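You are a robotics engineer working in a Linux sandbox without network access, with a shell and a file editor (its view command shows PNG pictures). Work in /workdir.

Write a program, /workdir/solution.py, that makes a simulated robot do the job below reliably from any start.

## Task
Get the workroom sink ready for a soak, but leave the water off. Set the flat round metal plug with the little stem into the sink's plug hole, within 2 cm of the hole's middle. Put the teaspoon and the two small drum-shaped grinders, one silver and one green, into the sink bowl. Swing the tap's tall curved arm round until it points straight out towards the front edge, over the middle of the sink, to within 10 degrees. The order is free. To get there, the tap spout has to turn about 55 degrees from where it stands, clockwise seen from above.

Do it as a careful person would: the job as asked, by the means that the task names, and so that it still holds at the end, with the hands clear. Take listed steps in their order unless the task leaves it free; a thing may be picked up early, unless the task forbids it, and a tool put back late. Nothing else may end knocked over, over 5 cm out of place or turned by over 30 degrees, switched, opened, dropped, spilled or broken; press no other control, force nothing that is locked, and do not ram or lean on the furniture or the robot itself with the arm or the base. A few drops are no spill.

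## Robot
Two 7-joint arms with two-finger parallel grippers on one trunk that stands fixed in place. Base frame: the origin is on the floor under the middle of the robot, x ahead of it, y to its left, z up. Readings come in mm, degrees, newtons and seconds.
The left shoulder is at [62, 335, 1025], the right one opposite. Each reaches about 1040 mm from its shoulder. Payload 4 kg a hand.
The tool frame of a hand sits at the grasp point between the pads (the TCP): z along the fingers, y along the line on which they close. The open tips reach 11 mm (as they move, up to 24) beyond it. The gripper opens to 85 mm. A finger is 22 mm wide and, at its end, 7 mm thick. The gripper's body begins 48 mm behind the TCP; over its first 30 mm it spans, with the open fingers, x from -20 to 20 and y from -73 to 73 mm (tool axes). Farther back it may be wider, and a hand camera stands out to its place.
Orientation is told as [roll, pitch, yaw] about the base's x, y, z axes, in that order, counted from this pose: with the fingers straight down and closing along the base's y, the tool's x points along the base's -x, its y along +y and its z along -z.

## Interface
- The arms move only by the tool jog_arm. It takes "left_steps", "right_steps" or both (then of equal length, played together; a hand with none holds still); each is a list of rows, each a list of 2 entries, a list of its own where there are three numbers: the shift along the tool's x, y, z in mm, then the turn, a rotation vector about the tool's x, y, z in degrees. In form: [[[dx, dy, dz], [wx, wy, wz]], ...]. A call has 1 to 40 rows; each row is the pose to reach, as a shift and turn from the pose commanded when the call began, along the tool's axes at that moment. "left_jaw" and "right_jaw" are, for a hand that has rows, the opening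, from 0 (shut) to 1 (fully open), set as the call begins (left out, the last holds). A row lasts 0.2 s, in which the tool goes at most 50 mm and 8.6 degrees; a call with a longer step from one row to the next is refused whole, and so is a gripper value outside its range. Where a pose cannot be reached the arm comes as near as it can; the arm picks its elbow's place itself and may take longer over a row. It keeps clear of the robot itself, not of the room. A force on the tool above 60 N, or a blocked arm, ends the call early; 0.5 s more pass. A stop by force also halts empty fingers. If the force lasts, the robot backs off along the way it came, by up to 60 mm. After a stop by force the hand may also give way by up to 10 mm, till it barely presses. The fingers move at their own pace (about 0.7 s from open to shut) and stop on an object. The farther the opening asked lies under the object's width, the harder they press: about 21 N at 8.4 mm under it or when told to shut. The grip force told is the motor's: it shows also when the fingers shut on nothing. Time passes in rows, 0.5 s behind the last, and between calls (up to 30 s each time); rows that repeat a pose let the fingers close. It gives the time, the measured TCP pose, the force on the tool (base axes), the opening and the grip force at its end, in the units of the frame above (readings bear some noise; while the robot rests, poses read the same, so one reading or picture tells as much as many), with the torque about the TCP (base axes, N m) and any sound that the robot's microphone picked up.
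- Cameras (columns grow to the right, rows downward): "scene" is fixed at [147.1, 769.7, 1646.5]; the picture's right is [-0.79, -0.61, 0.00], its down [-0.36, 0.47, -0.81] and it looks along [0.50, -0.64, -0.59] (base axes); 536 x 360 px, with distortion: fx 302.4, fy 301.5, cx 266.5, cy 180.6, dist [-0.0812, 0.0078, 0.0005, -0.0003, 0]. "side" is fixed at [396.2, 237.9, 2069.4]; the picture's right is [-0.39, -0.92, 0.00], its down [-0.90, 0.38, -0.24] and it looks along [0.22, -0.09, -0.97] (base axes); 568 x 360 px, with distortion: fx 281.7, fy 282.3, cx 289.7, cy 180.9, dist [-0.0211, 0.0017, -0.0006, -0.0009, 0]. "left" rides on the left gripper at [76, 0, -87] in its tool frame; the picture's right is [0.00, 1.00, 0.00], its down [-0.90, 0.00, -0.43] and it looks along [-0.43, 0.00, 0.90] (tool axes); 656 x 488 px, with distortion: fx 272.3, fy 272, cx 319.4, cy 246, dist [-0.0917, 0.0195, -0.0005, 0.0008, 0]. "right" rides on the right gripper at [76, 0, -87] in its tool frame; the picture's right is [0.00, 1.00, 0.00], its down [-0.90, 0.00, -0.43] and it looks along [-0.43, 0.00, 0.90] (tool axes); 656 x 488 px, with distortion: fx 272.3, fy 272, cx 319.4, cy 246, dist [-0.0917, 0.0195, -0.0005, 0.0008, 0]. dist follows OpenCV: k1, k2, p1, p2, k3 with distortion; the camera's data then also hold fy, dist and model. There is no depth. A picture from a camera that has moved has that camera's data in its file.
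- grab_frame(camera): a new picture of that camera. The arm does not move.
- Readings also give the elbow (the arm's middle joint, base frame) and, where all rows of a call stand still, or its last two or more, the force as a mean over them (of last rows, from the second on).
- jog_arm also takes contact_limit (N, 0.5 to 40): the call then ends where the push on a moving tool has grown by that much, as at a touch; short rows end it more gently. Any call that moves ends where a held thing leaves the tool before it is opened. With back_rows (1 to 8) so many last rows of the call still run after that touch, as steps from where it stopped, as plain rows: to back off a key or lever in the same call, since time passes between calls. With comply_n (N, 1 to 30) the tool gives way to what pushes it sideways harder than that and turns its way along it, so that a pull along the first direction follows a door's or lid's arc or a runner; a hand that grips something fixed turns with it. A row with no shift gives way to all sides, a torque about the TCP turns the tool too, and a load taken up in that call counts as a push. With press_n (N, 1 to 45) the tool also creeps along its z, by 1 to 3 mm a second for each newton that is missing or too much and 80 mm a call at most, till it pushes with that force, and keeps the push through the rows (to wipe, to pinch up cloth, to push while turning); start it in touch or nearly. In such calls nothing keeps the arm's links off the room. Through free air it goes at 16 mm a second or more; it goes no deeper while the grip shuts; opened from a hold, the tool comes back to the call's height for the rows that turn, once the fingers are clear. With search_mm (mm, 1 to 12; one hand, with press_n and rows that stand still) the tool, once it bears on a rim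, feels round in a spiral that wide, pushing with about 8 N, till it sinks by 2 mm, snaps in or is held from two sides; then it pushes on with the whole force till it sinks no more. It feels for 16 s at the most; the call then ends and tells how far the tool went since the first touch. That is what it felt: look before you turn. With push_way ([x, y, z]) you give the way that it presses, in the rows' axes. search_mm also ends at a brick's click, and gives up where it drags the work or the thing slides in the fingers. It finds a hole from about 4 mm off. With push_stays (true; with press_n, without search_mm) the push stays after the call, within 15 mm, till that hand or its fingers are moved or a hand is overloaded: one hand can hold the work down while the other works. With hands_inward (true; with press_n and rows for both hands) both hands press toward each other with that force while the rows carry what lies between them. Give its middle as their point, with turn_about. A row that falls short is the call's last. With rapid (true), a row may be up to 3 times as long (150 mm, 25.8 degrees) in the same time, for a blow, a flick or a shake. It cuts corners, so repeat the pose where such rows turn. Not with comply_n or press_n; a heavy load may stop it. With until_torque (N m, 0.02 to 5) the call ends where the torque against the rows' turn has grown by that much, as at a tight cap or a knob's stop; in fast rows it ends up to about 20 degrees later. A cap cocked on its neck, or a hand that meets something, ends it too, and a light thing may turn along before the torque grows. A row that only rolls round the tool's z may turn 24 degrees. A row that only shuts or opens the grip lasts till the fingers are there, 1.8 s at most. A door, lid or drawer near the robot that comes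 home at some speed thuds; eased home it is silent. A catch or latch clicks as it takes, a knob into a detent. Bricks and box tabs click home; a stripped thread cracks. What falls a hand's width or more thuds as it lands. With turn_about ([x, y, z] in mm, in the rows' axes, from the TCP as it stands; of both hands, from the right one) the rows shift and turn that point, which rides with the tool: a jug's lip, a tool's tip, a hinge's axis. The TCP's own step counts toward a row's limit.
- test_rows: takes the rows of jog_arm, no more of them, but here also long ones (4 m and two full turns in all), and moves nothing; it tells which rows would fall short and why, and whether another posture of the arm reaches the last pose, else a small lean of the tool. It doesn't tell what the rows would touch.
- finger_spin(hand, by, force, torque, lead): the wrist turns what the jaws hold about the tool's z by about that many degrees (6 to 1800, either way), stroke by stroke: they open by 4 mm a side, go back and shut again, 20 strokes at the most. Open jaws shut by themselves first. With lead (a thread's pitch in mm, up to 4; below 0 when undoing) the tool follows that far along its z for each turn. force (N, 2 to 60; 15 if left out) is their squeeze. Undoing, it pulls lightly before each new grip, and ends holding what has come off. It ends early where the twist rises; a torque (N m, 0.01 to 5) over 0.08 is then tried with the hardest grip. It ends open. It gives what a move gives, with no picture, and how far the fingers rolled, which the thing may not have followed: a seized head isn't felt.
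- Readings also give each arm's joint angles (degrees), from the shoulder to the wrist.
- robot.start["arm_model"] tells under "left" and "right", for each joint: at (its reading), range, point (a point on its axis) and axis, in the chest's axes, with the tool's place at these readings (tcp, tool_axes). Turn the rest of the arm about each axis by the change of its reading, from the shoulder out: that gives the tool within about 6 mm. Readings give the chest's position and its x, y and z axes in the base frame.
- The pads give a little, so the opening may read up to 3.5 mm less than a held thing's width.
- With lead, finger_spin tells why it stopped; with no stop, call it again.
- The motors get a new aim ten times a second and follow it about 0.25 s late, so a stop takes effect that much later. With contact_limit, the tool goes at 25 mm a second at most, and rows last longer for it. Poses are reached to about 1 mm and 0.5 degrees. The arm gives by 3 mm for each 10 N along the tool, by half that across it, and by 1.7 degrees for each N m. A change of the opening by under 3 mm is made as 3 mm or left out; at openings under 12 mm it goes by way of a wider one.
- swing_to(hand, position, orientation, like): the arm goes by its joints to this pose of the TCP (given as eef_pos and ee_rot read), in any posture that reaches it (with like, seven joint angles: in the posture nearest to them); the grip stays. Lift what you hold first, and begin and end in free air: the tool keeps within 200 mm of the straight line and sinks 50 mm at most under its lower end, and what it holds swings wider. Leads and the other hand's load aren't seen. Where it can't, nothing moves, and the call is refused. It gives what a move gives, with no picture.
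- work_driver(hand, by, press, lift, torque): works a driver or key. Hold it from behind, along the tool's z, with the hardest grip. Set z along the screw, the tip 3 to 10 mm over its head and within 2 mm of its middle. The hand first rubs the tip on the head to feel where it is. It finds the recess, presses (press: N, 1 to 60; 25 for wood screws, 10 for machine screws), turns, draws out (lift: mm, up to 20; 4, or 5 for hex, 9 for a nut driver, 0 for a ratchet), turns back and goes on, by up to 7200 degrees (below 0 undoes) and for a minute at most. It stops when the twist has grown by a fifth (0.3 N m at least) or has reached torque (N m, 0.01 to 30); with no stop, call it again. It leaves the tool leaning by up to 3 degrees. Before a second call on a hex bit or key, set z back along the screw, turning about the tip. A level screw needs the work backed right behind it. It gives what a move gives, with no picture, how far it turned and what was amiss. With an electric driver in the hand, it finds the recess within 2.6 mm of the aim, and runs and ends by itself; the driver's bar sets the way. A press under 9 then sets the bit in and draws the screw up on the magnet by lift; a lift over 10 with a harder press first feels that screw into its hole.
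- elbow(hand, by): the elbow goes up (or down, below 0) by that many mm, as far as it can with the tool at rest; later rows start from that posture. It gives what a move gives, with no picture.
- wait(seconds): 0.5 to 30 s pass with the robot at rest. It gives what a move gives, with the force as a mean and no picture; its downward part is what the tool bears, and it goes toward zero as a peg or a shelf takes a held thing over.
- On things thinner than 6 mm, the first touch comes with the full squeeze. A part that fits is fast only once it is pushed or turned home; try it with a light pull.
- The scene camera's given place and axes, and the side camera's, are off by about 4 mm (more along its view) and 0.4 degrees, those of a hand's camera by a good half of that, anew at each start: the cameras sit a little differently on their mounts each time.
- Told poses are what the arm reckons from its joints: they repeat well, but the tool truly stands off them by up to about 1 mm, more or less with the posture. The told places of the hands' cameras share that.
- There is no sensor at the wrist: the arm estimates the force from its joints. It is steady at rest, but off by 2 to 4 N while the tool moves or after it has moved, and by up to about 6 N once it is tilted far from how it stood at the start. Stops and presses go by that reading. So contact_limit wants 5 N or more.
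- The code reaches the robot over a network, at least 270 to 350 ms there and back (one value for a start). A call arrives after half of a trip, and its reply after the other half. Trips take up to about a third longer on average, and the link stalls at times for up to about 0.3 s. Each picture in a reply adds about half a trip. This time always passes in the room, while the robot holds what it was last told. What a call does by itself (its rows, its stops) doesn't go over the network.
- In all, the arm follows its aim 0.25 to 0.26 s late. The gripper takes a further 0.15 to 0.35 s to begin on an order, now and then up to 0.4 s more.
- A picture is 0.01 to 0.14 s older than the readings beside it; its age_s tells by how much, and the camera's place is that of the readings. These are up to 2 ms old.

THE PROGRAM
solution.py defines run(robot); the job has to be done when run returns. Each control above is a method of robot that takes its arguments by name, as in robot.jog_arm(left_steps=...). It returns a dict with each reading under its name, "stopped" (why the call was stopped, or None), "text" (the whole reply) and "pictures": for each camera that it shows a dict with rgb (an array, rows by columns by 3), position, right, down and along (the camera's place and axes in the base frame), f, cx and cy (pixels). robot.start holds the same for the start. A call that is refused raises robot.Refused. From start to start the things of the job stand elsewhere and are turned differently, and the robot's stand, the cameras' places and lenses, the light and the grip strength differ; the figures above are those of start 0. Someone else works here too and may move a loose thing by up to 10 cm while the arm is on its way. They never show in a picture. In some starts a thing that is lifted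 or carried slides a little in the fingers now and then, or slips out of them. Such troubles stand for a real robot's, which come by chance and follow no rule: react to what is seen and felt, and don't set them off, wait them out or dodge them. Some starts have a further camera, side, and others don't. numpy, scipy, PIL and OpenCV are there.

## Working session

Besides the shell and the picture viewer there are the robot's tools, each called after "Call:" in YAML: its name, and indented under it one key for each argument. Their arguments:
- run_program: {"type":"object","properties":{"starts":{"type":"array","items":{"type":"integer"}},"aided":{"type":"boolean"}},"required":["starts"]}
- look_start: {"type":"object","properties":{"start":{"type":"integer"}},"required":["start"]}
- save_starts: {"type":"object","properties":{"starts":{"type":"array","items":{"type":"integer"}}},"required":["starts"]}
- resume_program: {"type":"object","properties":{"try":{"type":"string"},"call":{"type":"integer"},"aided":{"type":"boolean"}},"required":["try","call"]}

Start 0 reads:
clock: 0.0
left_eef_pos: [345.6, 149.1, 1255.6]
left_ee_rot: [0.0, 0.0, 0.0]
left_ft_force: [0.0, 0.0, 0.0]
left_wrist_torque: [0.0, 0.0, 0.0]
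left_width: 85.1
left_grip_force: 0.2
left_joint angles: [21.2, 7.1, -13.6, 60.2, 1.8, 112.9, 145.9]
left_elbow: [109.1, 316.9, 1442.8]
right_eef_pos: [351.8, -133.6, 1255.6]
right_ee_rot: [0.0, 0.0, 0.0]
right_ft_force: [0.0, 0.0, 0.0]
right_wrist_torque: [0.0, 0.0, 0.0]
right_width: 85.1
right_grip_force: 0.0
right_joint angles: [29.7, 8.8, -5.3, 57.9, 0.9, 113.3, 145.4]
right_elbow: [118.2, -303.2, 1441.1]
chest position: [0.2, -0.1, 1024.9]
chest axes: [[1.0, -0.0002, 0.0], [0.0002, 1.0, 0.0], [0.0, 0.0, 1.0]]
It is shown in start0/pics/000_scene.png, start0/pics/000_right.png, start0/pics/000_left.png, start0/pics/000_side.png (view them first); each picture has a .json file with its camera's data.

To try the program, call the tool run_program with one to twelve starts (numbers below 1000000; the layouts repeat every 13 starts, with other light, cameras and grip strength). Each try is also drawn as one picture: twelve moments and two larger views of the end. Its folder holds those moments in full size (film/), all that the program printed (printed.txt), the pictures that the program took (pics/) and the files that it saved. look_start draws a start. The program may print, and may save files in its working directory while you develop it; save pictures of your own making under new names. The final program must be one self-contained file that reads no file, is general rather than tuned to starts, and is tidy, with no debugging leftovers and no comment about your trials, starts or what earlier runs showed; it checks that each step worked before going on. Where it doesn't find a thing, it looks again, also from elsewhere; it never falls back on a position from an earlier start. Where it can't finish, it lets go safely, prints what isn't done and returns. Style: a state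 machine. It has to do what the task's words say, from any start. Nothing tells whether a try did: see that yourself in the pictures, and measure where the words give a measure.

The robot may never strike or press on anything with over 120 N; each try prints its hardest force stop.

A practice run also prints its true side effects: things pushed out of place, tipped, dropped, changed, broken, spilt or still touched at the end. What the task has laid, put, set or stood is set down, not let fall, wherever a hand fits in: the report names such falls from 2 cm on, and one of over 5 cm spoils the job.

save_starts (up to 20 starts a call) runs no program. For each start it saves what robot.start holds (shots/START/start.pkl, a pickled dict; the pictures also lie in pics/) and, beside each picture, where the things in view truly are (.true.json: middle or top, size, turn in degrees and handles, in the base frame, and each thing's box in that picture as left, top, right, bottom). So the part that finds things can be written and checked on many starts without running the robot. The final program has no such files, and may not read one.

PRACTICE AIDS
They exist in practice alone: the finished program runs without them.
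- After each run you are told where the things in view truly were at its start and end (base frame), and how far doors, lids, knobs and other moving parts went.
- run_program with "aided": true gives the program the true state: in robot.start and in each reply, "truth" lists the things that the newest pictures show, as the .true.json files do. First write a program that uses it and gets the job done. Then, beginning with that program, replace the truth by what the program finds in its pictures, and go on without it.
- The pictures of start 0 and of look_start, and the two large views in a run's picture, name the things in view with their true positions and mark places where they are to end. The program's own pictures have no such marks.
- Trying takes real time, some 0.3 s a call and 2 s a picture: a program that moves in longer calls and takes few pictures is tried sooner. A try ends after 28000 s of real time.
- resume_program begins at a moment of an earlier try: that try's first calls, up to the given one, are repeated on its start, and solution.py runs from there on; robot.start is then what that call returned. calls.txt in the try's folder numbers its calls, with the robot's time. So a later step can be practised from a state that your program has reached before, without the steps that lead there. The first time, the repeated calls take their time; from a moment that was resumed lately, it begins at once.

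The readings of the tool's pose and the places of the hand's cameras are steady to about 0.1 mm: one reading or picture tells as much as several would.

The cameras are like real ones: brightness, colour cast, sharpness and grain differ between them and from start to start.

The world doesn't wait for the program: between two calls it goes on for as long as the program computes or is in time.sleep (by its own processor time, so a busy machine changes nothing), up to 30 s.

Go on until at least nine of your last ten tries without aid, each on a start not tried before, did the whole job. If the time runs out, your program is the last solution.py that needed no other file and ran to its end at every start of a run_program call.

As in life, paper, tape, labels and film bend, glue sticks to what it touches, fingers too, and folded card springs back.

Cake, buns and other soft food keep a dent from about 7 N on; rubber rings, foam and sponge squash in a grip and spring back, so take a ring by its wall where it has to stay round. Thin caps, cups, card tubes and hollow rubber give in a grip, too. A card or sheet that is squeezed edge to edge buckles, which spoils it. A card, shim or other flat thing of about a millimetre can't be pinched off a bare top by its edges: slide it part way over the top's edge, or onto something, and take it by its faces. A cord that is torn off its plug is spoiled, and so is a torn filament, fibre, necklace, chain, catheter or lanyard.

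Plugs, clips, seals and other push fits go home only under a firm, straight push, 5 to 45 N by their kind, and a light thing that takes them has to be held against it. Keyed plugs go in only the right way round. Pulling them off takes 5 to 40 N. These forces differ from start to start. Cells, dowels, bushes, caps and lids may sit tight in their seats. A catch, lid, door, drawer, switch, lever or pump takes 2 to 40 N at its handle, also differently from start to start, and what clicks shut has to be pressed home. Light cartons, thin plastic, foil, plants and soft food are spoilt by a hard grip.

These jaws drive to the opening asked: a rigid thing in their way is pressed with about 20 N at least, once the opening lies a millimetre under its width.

```bash
cd /workdir; ls -laR . | head -50; for f in start0/pics/*.json; do echo $f; cat $f; echo; done; nproc; python3 -V; pip list 2>/dev/null
```

```text
.:
total 16
drwxr-xr-x  4 agent agent 4096 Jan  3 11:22 .
drwxr-xr-x 22 root  root  4096 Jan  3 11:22 ..
drwxr-xr-x  2 agent agent 4096 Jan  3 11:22 pics
drwxr-xr-x  3 agent agent 4096 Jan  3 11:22 start0

./pics:
total 8
drwxr-xr-x 2 agent agent 4096 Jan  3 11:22 .
drwxr-xr-x 4 agent agent 4096 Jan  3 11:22 ..

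./start0:
total 12
drwxr-xr-x 3 agent agent 4096 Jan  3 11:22 .
drwxr-xr-x 4 agent agent 4096 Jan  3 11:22 ..
drwxr-xr-x 2 agent agent 4096 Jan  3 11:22 pics

./start0/pics:
total 1436
drwxr-xr-x 2 agent agent   4096 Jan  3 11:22 .
drwxr-xr-x 3 agent agent   4096 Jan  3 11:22 ..
-rw-r--r-- 1 agent agent    271 Jan  1  1970 000_left.json
-rw-r--r-- 1 agent agent 418835 Jan  1  1970 000_left.png
-rw-r--r-- 1 agent agent    271 Jan  1  1970 000_right.json
-rw-r--r-- 1 agent agent 431875 Jan  1  1970 000_right.png
-rw-r--r-- 1 agent agent    273 Jan  1  1970 000_scene.json
-rw-r--r-- 1 agent agent 311781 Jan  1  1970 000_scene.png
-rw-r--r-- 1 agent agent    275 Jan  1  1970 000_side.json
-rw-r--r-- 1 agent agent 270984 Jan  1  1970 000_side.png
start0/pics/000_left.json
{"position": [269.5, 149.8, 1342.4], "right": [0.0004, 1.0, -0.0009], "down": [0.9026, 0.0001, 0.4304], "along": [0.4304, -0.001, -0.9026], "f": 272.3, "cx": 319.4, "cy": 246.0, "fy": 272.0, "dist": [-0.0917, 0.0195, -0.0005, 0.0008, 0], "model": "radial", "age_s": 0.03}
start0/pics/000_right.json
{"position": [277.0, -133.1, 1344.5], "right": [0.0019, 1.0, 0.0], "down": [0.9026, -0.0018, 0.4305], "along": [0.4305, -0.0009, -0.9026], "f": 272.3, "cx": 319.4, "cy": 246.0, "fy": 272.0, "dist": [-0.0917, 0.0195, -0.0005, 0.0008, 0], "model": "radial", "age_s": 0.023}
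start0/pics/000_scene.json
{"position": [147.1, 769.7, 1646.5], "right": [-0.7885, -0.615, 0.0], "down": [-0.364, 0.4667, -0.806], "along": [0.4957, -0.6356, -0.5919], "f": 302.4, "cx": 266.5, "cy": 180.6, "fy": 301.5, "dist": [-0.0812, 0.0078, 0.0005, -0.0003, 0], "model": "radial", "age_s": 0.074}
start0/pics/000_side.json
{"position": [396.2, 237.9, 2069.4], "right": [-0.3869, -0.9221, 0.0], "down": [-0.8955, 0.3758, -0.2386], "along": [0.22, -0.0923, -0.9711], "f": 281.7, "cx": 289.7, "cy": 180.9, "fy": 282.3, "dist": [-0.0211, 0.0017, -0.0006, -0.0009, 0], "model": "radial", "age_s": 0.044}
2
Python 3.13.15
```

View /workdir/start0/pics/000_scene.png

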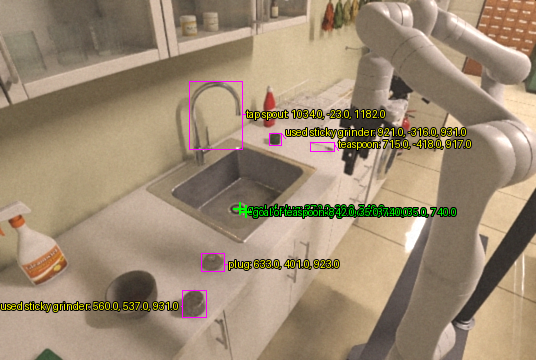

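View /workdir/start0/pics/000_side.png

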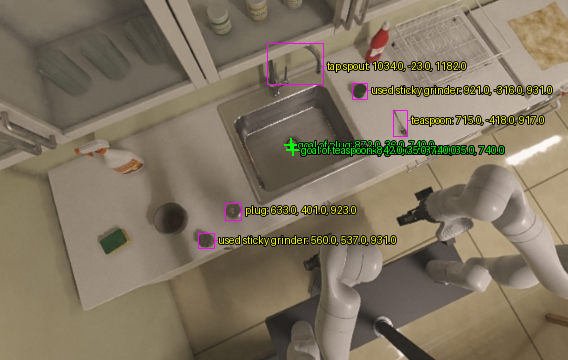

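View /workdir/start0/pics/000_left.png

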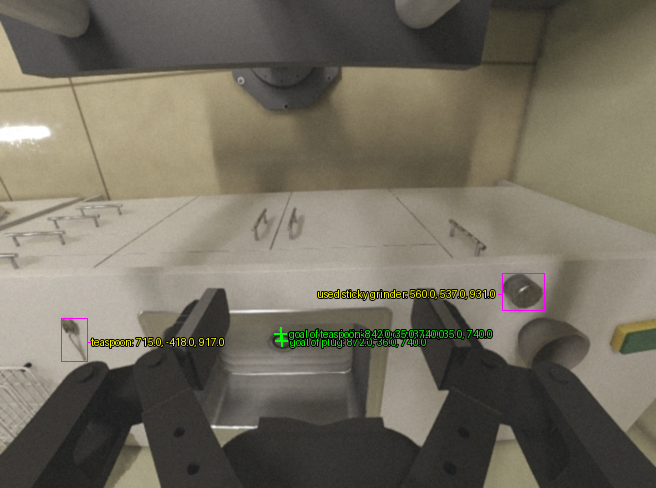

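View /workdir/start0/pics/000_right.png

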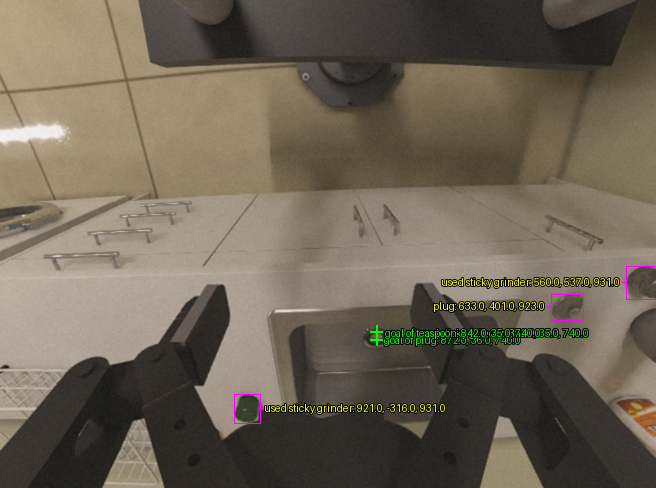

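Call:
save_starts:
  starts: [0,1,2,3,4,5,6,7,8,9,10,11,12,13,14,15,16,17,18,19]

```text
shots/0: start.pkl, pics/000_scene.true.json, pics/000_right.true.json, pics/000_left.true.json, pics/000_side.true.json
shots/1: start.pkl, pics/000_scene.true.json, pics/000_right.true.json, pics/000_left.true.json, pics/000_side.true.json
shots/2: start.pkl, pics/000_scene.true.json, pics/000_right.true.json, pics/000_left.true.json, pics/000_side.true.json
shots/3: start.pkl, pics/000_scene.true.json, pics/000_right.true.json, pics/000_left.true.json, pics/000_side.true.json
shots/4: start.pkl, pics/000_scene.true.json, pics/000_right.true.json, pics/000_left.true.json, pics/000_side.true.json
shots/5: start.pkl, pics/000_scene.true.json, pics/000_right.true.json, pics/000_left.true.json, pics/000_side.true.json
shots/6: start.pkl, pics/000_scene.true.json, pics/000_right.true.json, pics/000_left.true.json, pics/000_side.true.json
shots/7: start.pkl, pics/000_scene.true.json, pics/000_right.true.json, pics/000_left.true.json, pics/000_side.true.json
shots/8: start.pkl, pics/000_scene.true.json, pics/000_right.true.json, pics/000_left.true.json, pics/000_side.true.json
shots/9: start.pkl, pics/000_scene.true.json, pics/000_right.true.json, pics/000_left.true.json, pics/000_side.true.json
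shots/10: start.pkl, pics/000_scene.true.json, pics/000_right.true.json, pics/000_left.true.json, pics/000_side.true.json
shots/11: start.pkl, pics/000_scene.true.json, pics/000_right.true.json, pics/000_left.true.json, pics/000_side.true.json
shots/12: start.pkl, pics/000_scene.true.json, pics/000_right.true.json, pics/000_left.true.json, pics/000_side.true.json
shots/13: start.pkl, pics/000_scene.true.json, pics/000_right.true.json, pics/000_left.true.json, pics/000_side.true.json
shots/14: start.pkl, pics/000_scene.true.json, pics/000_right.true.json, pics/000_left.true.json, pics/000_side.true.json
shots/15: start.pkl, pics/000_scene.true.json, pics/000_right.true.json, pics/000_left.true.json, pics/000_side.true.json
shots/16: start.pkl, pics/000_scene.true.json, pics/000_right.true.json, pics/000_left.true.json, pics/000_side.true.json
shots/17: start.pkl, pics/000_scene.true.json, pics/000_right.true.json, pics/000_left.true.json, pics/000_side.true.json
shots/18: start.pkl, pics/000_scene.true.json, pics/000_right.true.json, pics/000_left.true.json, pics/000_side.true.json
shots/19: start.pkl, pics/000_scene.true.json, pics/000_right.true.json, pics/000_left.true.json, pics/000_side.true.json
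```

```bash
cd /workdir; ls shots/0 shots/0/pics shots/1/pics; for f in shots/0/pics/*.true.json; do echo $f; cat $f; echo; done; python3 -c "
import pickle
d=pickle.load(open('shots/0/start.pkl','rb'))
for k,v in d.items():
    if k=='pictures':
        for c,p in v.items(): print(c,{a:(b if a!='rgb' else b.shape) for a,b in p.items()})
    else: print(k,':',v)
import cv2,scipy,numpy;print(cv2.__version__,scipy.__version__,numpy.__version__)
"
```

```text
shots/0:
pics
start.pkl

shots/0/pics:
000_left.json
000_left.png
000_left.true.json
000_right.json
000_right.png
000_right.true.json
000_scene.json
000_scene.png
000_scene.true.json
000_side.json
000_side.png
000_side.true.json

shots/1/pics:
000_left.json
000_left.png
000_left.true.json
000_right.json
000_right.png
000_right.true.json
000_scene.json
000_scene.png
000_scene.true.json
000_side.json
000_side.png
000_side.true.json
shots/0/pics/000_left.true.json
{"time_s": 0.0, "things": [{"name": "plug", "centre": [633.0, 401.0, 923.0], "size": [68.0, 68.0, 27.0], "yaw": 149.0, "tilt": 0, "foot_top_z": [910.0, 937.0], "handles": [[633.0, 401.0, 932.0]]}, {"name": "kitchen sink plug hole", "top": [872.0, 36.0, 740.0], "size": [24.0, 24.0], "yaw": -88.0}, {"name": "used sticky grinder", "centre": [560.0, 537.0, 931.0], "size": [54.0, 54.0, 42.0], "yaw": 71.0, "tilt": 0, "foot_top_z": [910.0, 952.0], "box": [502, 273, 544, 310]}, {"name": "sink bowl inside", "top": [842.0, 35.0, 740.0], "size": [436.0, 346.0], "yaw": -88.0}, {"name": "used sticky grinder", "centre": [921.0, -316.0, 931.0], "size": [54.0, 54.0, 42.0], "yaw": -172.0, "tilt": 0, "foot_top_z": [910.0, 952.0]}, {"name": "teaspoon", "centre": [715.0, -418.0, 917.0], "size": [140.0, 29.0, 14.0], "yaw": 173.0, "tilt": 0, "foot_top_z": [910.0, 924.0], "handles":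 [[735.0, -420.0, 917.0]], "box": [61, 318, 87, 361]}, {"name": "tap spout", "centre": [1034.0, -23.0, 1182.0], "handles": [[973.0, -117.0, 1146.0]], "moves": "turns", "axis": [0.0, 0.0, 1.0], "pivot": [1077.0, 43.0, 1002.0], "now": 55.0, "shut_open": [0.0, 60.0]}]}
shots/0/pics/000_right.true.json
{"time_s": 0.0, "things": [{"name": "plug", "centre": [633.0, 401.0, 923.0], "size": [68.0, 68.0, 27.0], "yaw": 149.0, "tilt": 0, "foot_top_z": [910.0, 937.0], "handles": [[633.0, 401.0, 932.0]], "box": [551, 294, 583, 320]}, {"name": "kitchen sink plug hole", "top": [872.0, 36.0, 740.0], "size": [24.0, 24.0], "yaw": -88.0}, {"name": "used sticky grinder", "centre": [560.0, 537.0, 931.0], "size": [54.0, 54.0, 42.0], "yaw": 71.0, "tilt": 0, "foot_top_z": [910.0, 952.0], "box": [626, 266, 659, 299]}, {"name": "sink bowl inside", "top": [842.0, 35.0, 740.0], "size": [436.0, 346.0], "yaw": -88.0}, {"name": "used sticky grinder", "centre": [921.0, -316.0, 931.0], "size": [54.0, 54.0, 42.0], "yaw": -172.0, "tilt": 0, "foot_top_z": [910.0, 952.0], "box": [234, 394, 260, 423]}, {"name": "teaspoon", "centre": [715.0, -418.0, 917.0], "size": [140.0, 29.0, 14.0], "yaw": 173.0, "tilt": 0, "foot_top_z": [910.0, 924.0], "handles": [[735.0, -420.0, 917.0]]}, {"name": "tap spout", "centre": [1034.0, -23.0, 1182.0], "handles": [[973.0, -117.0, 1146.0]], "moves": "turns", "axis": [0.0, 0.0, 1.0], "pivot": [1077.0, 43.0, 1002.0], "now": 55.0, "shut_open": [0.0, 60.0]}]}
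shots/0/pics/000_scene.true.json
{"time_s": 0.0, "things": [{"name": "plug", "centre": [633.0, 401.0, 923.0], "size": [68.0, 68.0, 27.0], "yaw": 149.0, "tilt": 0, "foot_top_z": [910.0, 937.0], "handles": [[633.0, 401.0, 932.0]], "box": [201, 253, 224, 271]}, {"name": "kitchen sink plug hole", "top": [872.0, 36.0, 740.0], "size": [24.0, 24.0], "yaw": -88.0}, {"name": "used sticky grinder", "centre": [560.0, 537.0, 931.0], "size": [54.0, 54.0, 42.0], "yaw": 71.0, "tilt": 0, "foot_top_z": [910.0, 952.0], "box": [182, 290, 206, 317]}, {"name": "sink bowl inside", "top": [842.0, 35.0, 740.0], "size": [436.0, 346.0], "yaw": -88.0}, {"name": "used sticky grinder", "centre": [921.0, -316.0, 931.0], "size": [54.0, 54.0, 42.0], "yaw": -172.0, "tilt": 0, "foot_top_z": [910.0, 952.0], "box": [269, 133, 281, 145]}, {"name": "teaspoon", "centre": [715.0, -418.0, 917.0], "size": [140.0, 29.0, 14.0], "yaw": 173.0, "tilt": 0, "foot_top_z": [910.0, 924.0], "handles": [[735.0, -420.0, 917.0]], "box": [310, 142, 334, 151]}, {"name": "tap spout", "centre": [1034.0, -23.0, 1182.0], "handles": [[973.0, -117.0, 1146.0]], "moves": "turns", "axis": [0.0, 0.0, 1.0], "pivot": [1077.0, 43.0, 1002.0], "now": 55.0, "shut_open": [0.0, 60.0], "box": [189, 81, 242, 149]}]}
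shots/0/pics/000_side.true.json
{"time_s": 0.0, "things": [{"name": "plug", "centre": [633.0, 401.0, 923.0], "size": [68.0, 68.0, 27.0], "yaw": 149.0, "tilt": 0, "foot_top_z": [910.0, 937.0], "handles": [[633.0, 401.0, 932.0]], "box": [225, 203, 241, 220]}, {"name": "kitchen sink plug hole", "top": [872.0, 36.0, 740.0], "size": [24.0, 24.0], "yaw": -88.0}, {"name": "used sticky grinder", "centre": [560.0, 537.0, 931.0], "size": [54.0, 54.0, 42.0], "yaw": 71.0, "tilt": 0, "foot_top_z": [910.0, 952.0], "box": [198, 233, 214, 248]}, {"name": "sink bowl inside", "top": [842.0, 35.0, 740.0], "size": [436.0, 346.0], "yaw": -88.0}, {"name": "used sticky grinder", "centre": [921.0, -316.0, 931.0], "size": [54.0, 54.0, 42.0], "yaw": -172.0, "tilt": 0, "foot_top_z": [910.0, 952.0], "box": [352, 83, 367, 99]}, {"name": "teaspoon", "centre": [715.0, -418.0, 917.0], "size": [140.0, 29.0, 14.0], "yaw": 173.0, "tilt": 0, "foot_top_z": [910.0, 924.0], "handles": [[735.0, -420.0, 917.0]], "box": [393, 110, 407, 136]}, {"name": "tap spout", "centre": [1034.0, -23.0, 1182.0], "handles": [[973.0, -117.0, 1146.0]], "moves": "turns", "axis": [0.0, 0.0, 1.0], "pivot": [1077.0, 43.0, 1002.0], "now": 55.0, "shut_open": [0.0, 60.0], "box": [267, 43, 323, 84]}]}
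stopped : None
text : clock: 0.0
left_eef_pos: [345.6, 149.1, 1255.6]
left_ee_rot: [0.0, 0.0, 0.0]
left_ft_force: [0.0, 0.0, 0.0]
left_wrist_torque: [0.0, 0.0, 0.0]
left_width: 85.1
left_grip_force: 0.2
left_joint angles: [21.2, 7.1, -13.6, 60.2, 1.8, 112.9, 145.9]
left_elbow: [109.1, 316.9, 1442.8]
right_eef_pos: [351.8, -133.6, 1255.6]
right_ee_rot: [0.0, 0.0, 0.0]
right_ft_force: [0.0, 0.0, 0.0]
right_wrist_torque: [0.0, 0.0, 0.0]
right_width: 85.1
right_grip_force: 0.0
right_joint angles: [29.7, 8.8, -5.3, 57.9, 0.9, 113.3, 145.4]
right_elbow: [118.2, -303.2, 1441.1]
chest position: [0.2, -0.1, 1024.9]
chest axes: [[1.0, -0.0002, 0.0], [0.0002, 1.0, 0.0], [0.0, 0.0, 1.0]]
clock : 0.0
left_eef_pos : [345.6, 149.1, 1255.6]
left_ee_rot : [0.0, 0.0, 0.0]
left_ft_force : [0.0, 0.0, 0.0]
left_wrist_torque : [0.0, 0.0, 0.0]
left_width : 85.1
left_grip_force : 0.2
left_joint angles : [21.2, 7.1, -13.6, 60.2, 1.8, 112.9, 145.9]
left_elbow : [109.1, 316.9, 1442.8]
right_eef_pos : [351.8, -133.6, 1255.6]
right_ee_rot : [0.0, 0.0, 0.0]
right_ft_force : [0.0, 0.0, 0.0]
right_wrist_torque : [0.0, 0.0, 0.0]
right_width : 85.1
right_grip_force : 0.0
right_joint angles : [29.7, 8.8, -5.3, 57.9, 0.9, 113.3, 145.4]
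right_elbow : [118.2, -303.2, 1441.1]
chest position : [0.2, -0.1, 1024.9]
chest axes : [[1.0, -0.0002, 0.0], [0.0002, 1.0, 0.0], [0.0, 0.0, 1.0]]
scene {'position': array([ 147.1,  769.7, 1646.5]), 'right': array([-0.7885, -0.615 ,  0.    ]), 'down': array([-0.364 ,  0.4667, -0.806 ]), 'along': array([ 0.4957, -0.6356, -0.5919]), 'f': 302.4, 'cx': 266.5, 'cy': 180.6, 'fy': 301.5, 'dist': array([-0.0812,  0.0078,  0.0005, -0.0003,  0.    ]), 'model': 'radial', 'age_s': 0.074, 'rgb': (360, 536, 3)}
right {'position': array([ 277. , -133.1, 1344.5]), 'right': array([0.0019, 1.    , 0.    ]), 'down': array([ 0.9026, -0.0018,  0.4305]), 'along': array([ 4.305e-01, -9.000e-04, -9.026e-01]), 'f': 272.3, 'cx': 319.4, 'cy': 246.0, 'fy': 272.0, 'dist': array([-0.0917,  0.0195, -0.0005,  0.0008,  0.    ]), 'model': 'radial', 'age_s': 0.023, 'rgb': (488, 656, 3)}
left {'position': array([ 269.5,  149.8, 1342.4]), 'right': array([ 4.e-04,  1.e+00, -9.e-04]), 'down': array([9.026e-01, 1.000e-04, 4.304e-01]), 'along': array([ 0.4304, -0.001 , -0.9026]), 'f': 272.3, 'cx': 319.4, 'cy': 246.0, 'fy': 272.0, 'dist': array([-0.0917,  0.0195, -0.0005,  0.0008,  0.    ]), 'model': 'radial', 'age_s': 0.03, 'rgb': (488, 656, 3)}
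side {'position': array([ 396.2,  237.9, 2069.4]), 'right': array([-0.3869, -0.9221,  0.    ]), 'down': array([-0.8955,  0.3758, -0.2386]), 'along': array([ 0.22  , -0.0923, -0.9711]), 'f': 281.7, 'cx': 289.7, 'cy': 180.9, 'fy': 282.3, 'dist': array([-0.0211,  0.0017, -0.0006, -0.0009,  0.    ]), 'model': 'radial', 'age_s': 0.044, 'rgb': (360, 568, 3)}
arm_model : {'left': {'at': [21.17, 7.11, -13.65, 60.17, 1.8, 112.86, 145.93], 'range': [[-175.0, 175.0], [-126.0, 126.0], [-175.0, 175.0], [2.0, 145.0], [-175.0, 175.0], [-117.0, 117.0], [-175.0, 175.0]], 'point': [[60.0, 330.0, -128.4], [61.9, 335.0, 0.0], [88.5, 331.6, 208.8], [109.2, 316.9, 417.7], [264.7, 204.3, 499.0], [345.5, 149.6, 540.3], [345.5, 149.3, 372.8]], 'axis': [[0.0, 0.0, -1.0], [0.3611, 0.9325, 0.0], [0.1155, -0.0447, 0.9923], [0.5692, 0.8216, -0.0292], [0.7636, -0.5152, 0.3893], [0.5594, 0.8289, -0.0003], [0.0006, -0.0007, -1.0]], 'slides': [False, False, False, False, False, False, False], 'tcp': [345.6, 149.2, 230.8], 'tool_axes': [[-1.0, -0.001, -0.0006], [-0.001, 1.0, -0.0007], [0.0006, -0.0007, -1.0]]}, 'right': {'at': [29.73, 8.78, -5.28, 57.94, 0.86, 113.27, 145.36], 'range': [[-175.0, 175.0], [-126.0, 126.0], [-175.0, 175.0], [2.0, 145.0], [-175.0, 175.0], [-117.0, 117.0], [-175.0, 175.0]], 'point': [[60.0, -330.0, -128.4], [62.7, -334.7, 0.0], [93.7, -324.3, 207.9], [118.0, -303.1, 415.9], [271.9, -189.2, 498.5], [351.8, -133.8, 540.4], [351.8, -133.5, 372.9]], 'axis': [[0.0, 0.0, 1.0], [-0.496, 0.8683, 0.0], [-0.1326, -0.0757, -0.9883], [-0.5729, 0.8195, 0.0141], [-0.7559, -0.5216, -0.3956], [-0.568, 0.823, 0.0003], [-0.0003, -0.0006, 1.0]], 'slides': [False, False, False, False, False, False, False], 'tcp': [351.8, -133.5, 230.9], 'tool_axes': [[-1.0, 0.0004, -0.0003], [0.0004, 1.0, 0.0006],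 [0.0003, 0.0006, -1.0]]}}
4.12.0 1.16.1 2.3.5
```

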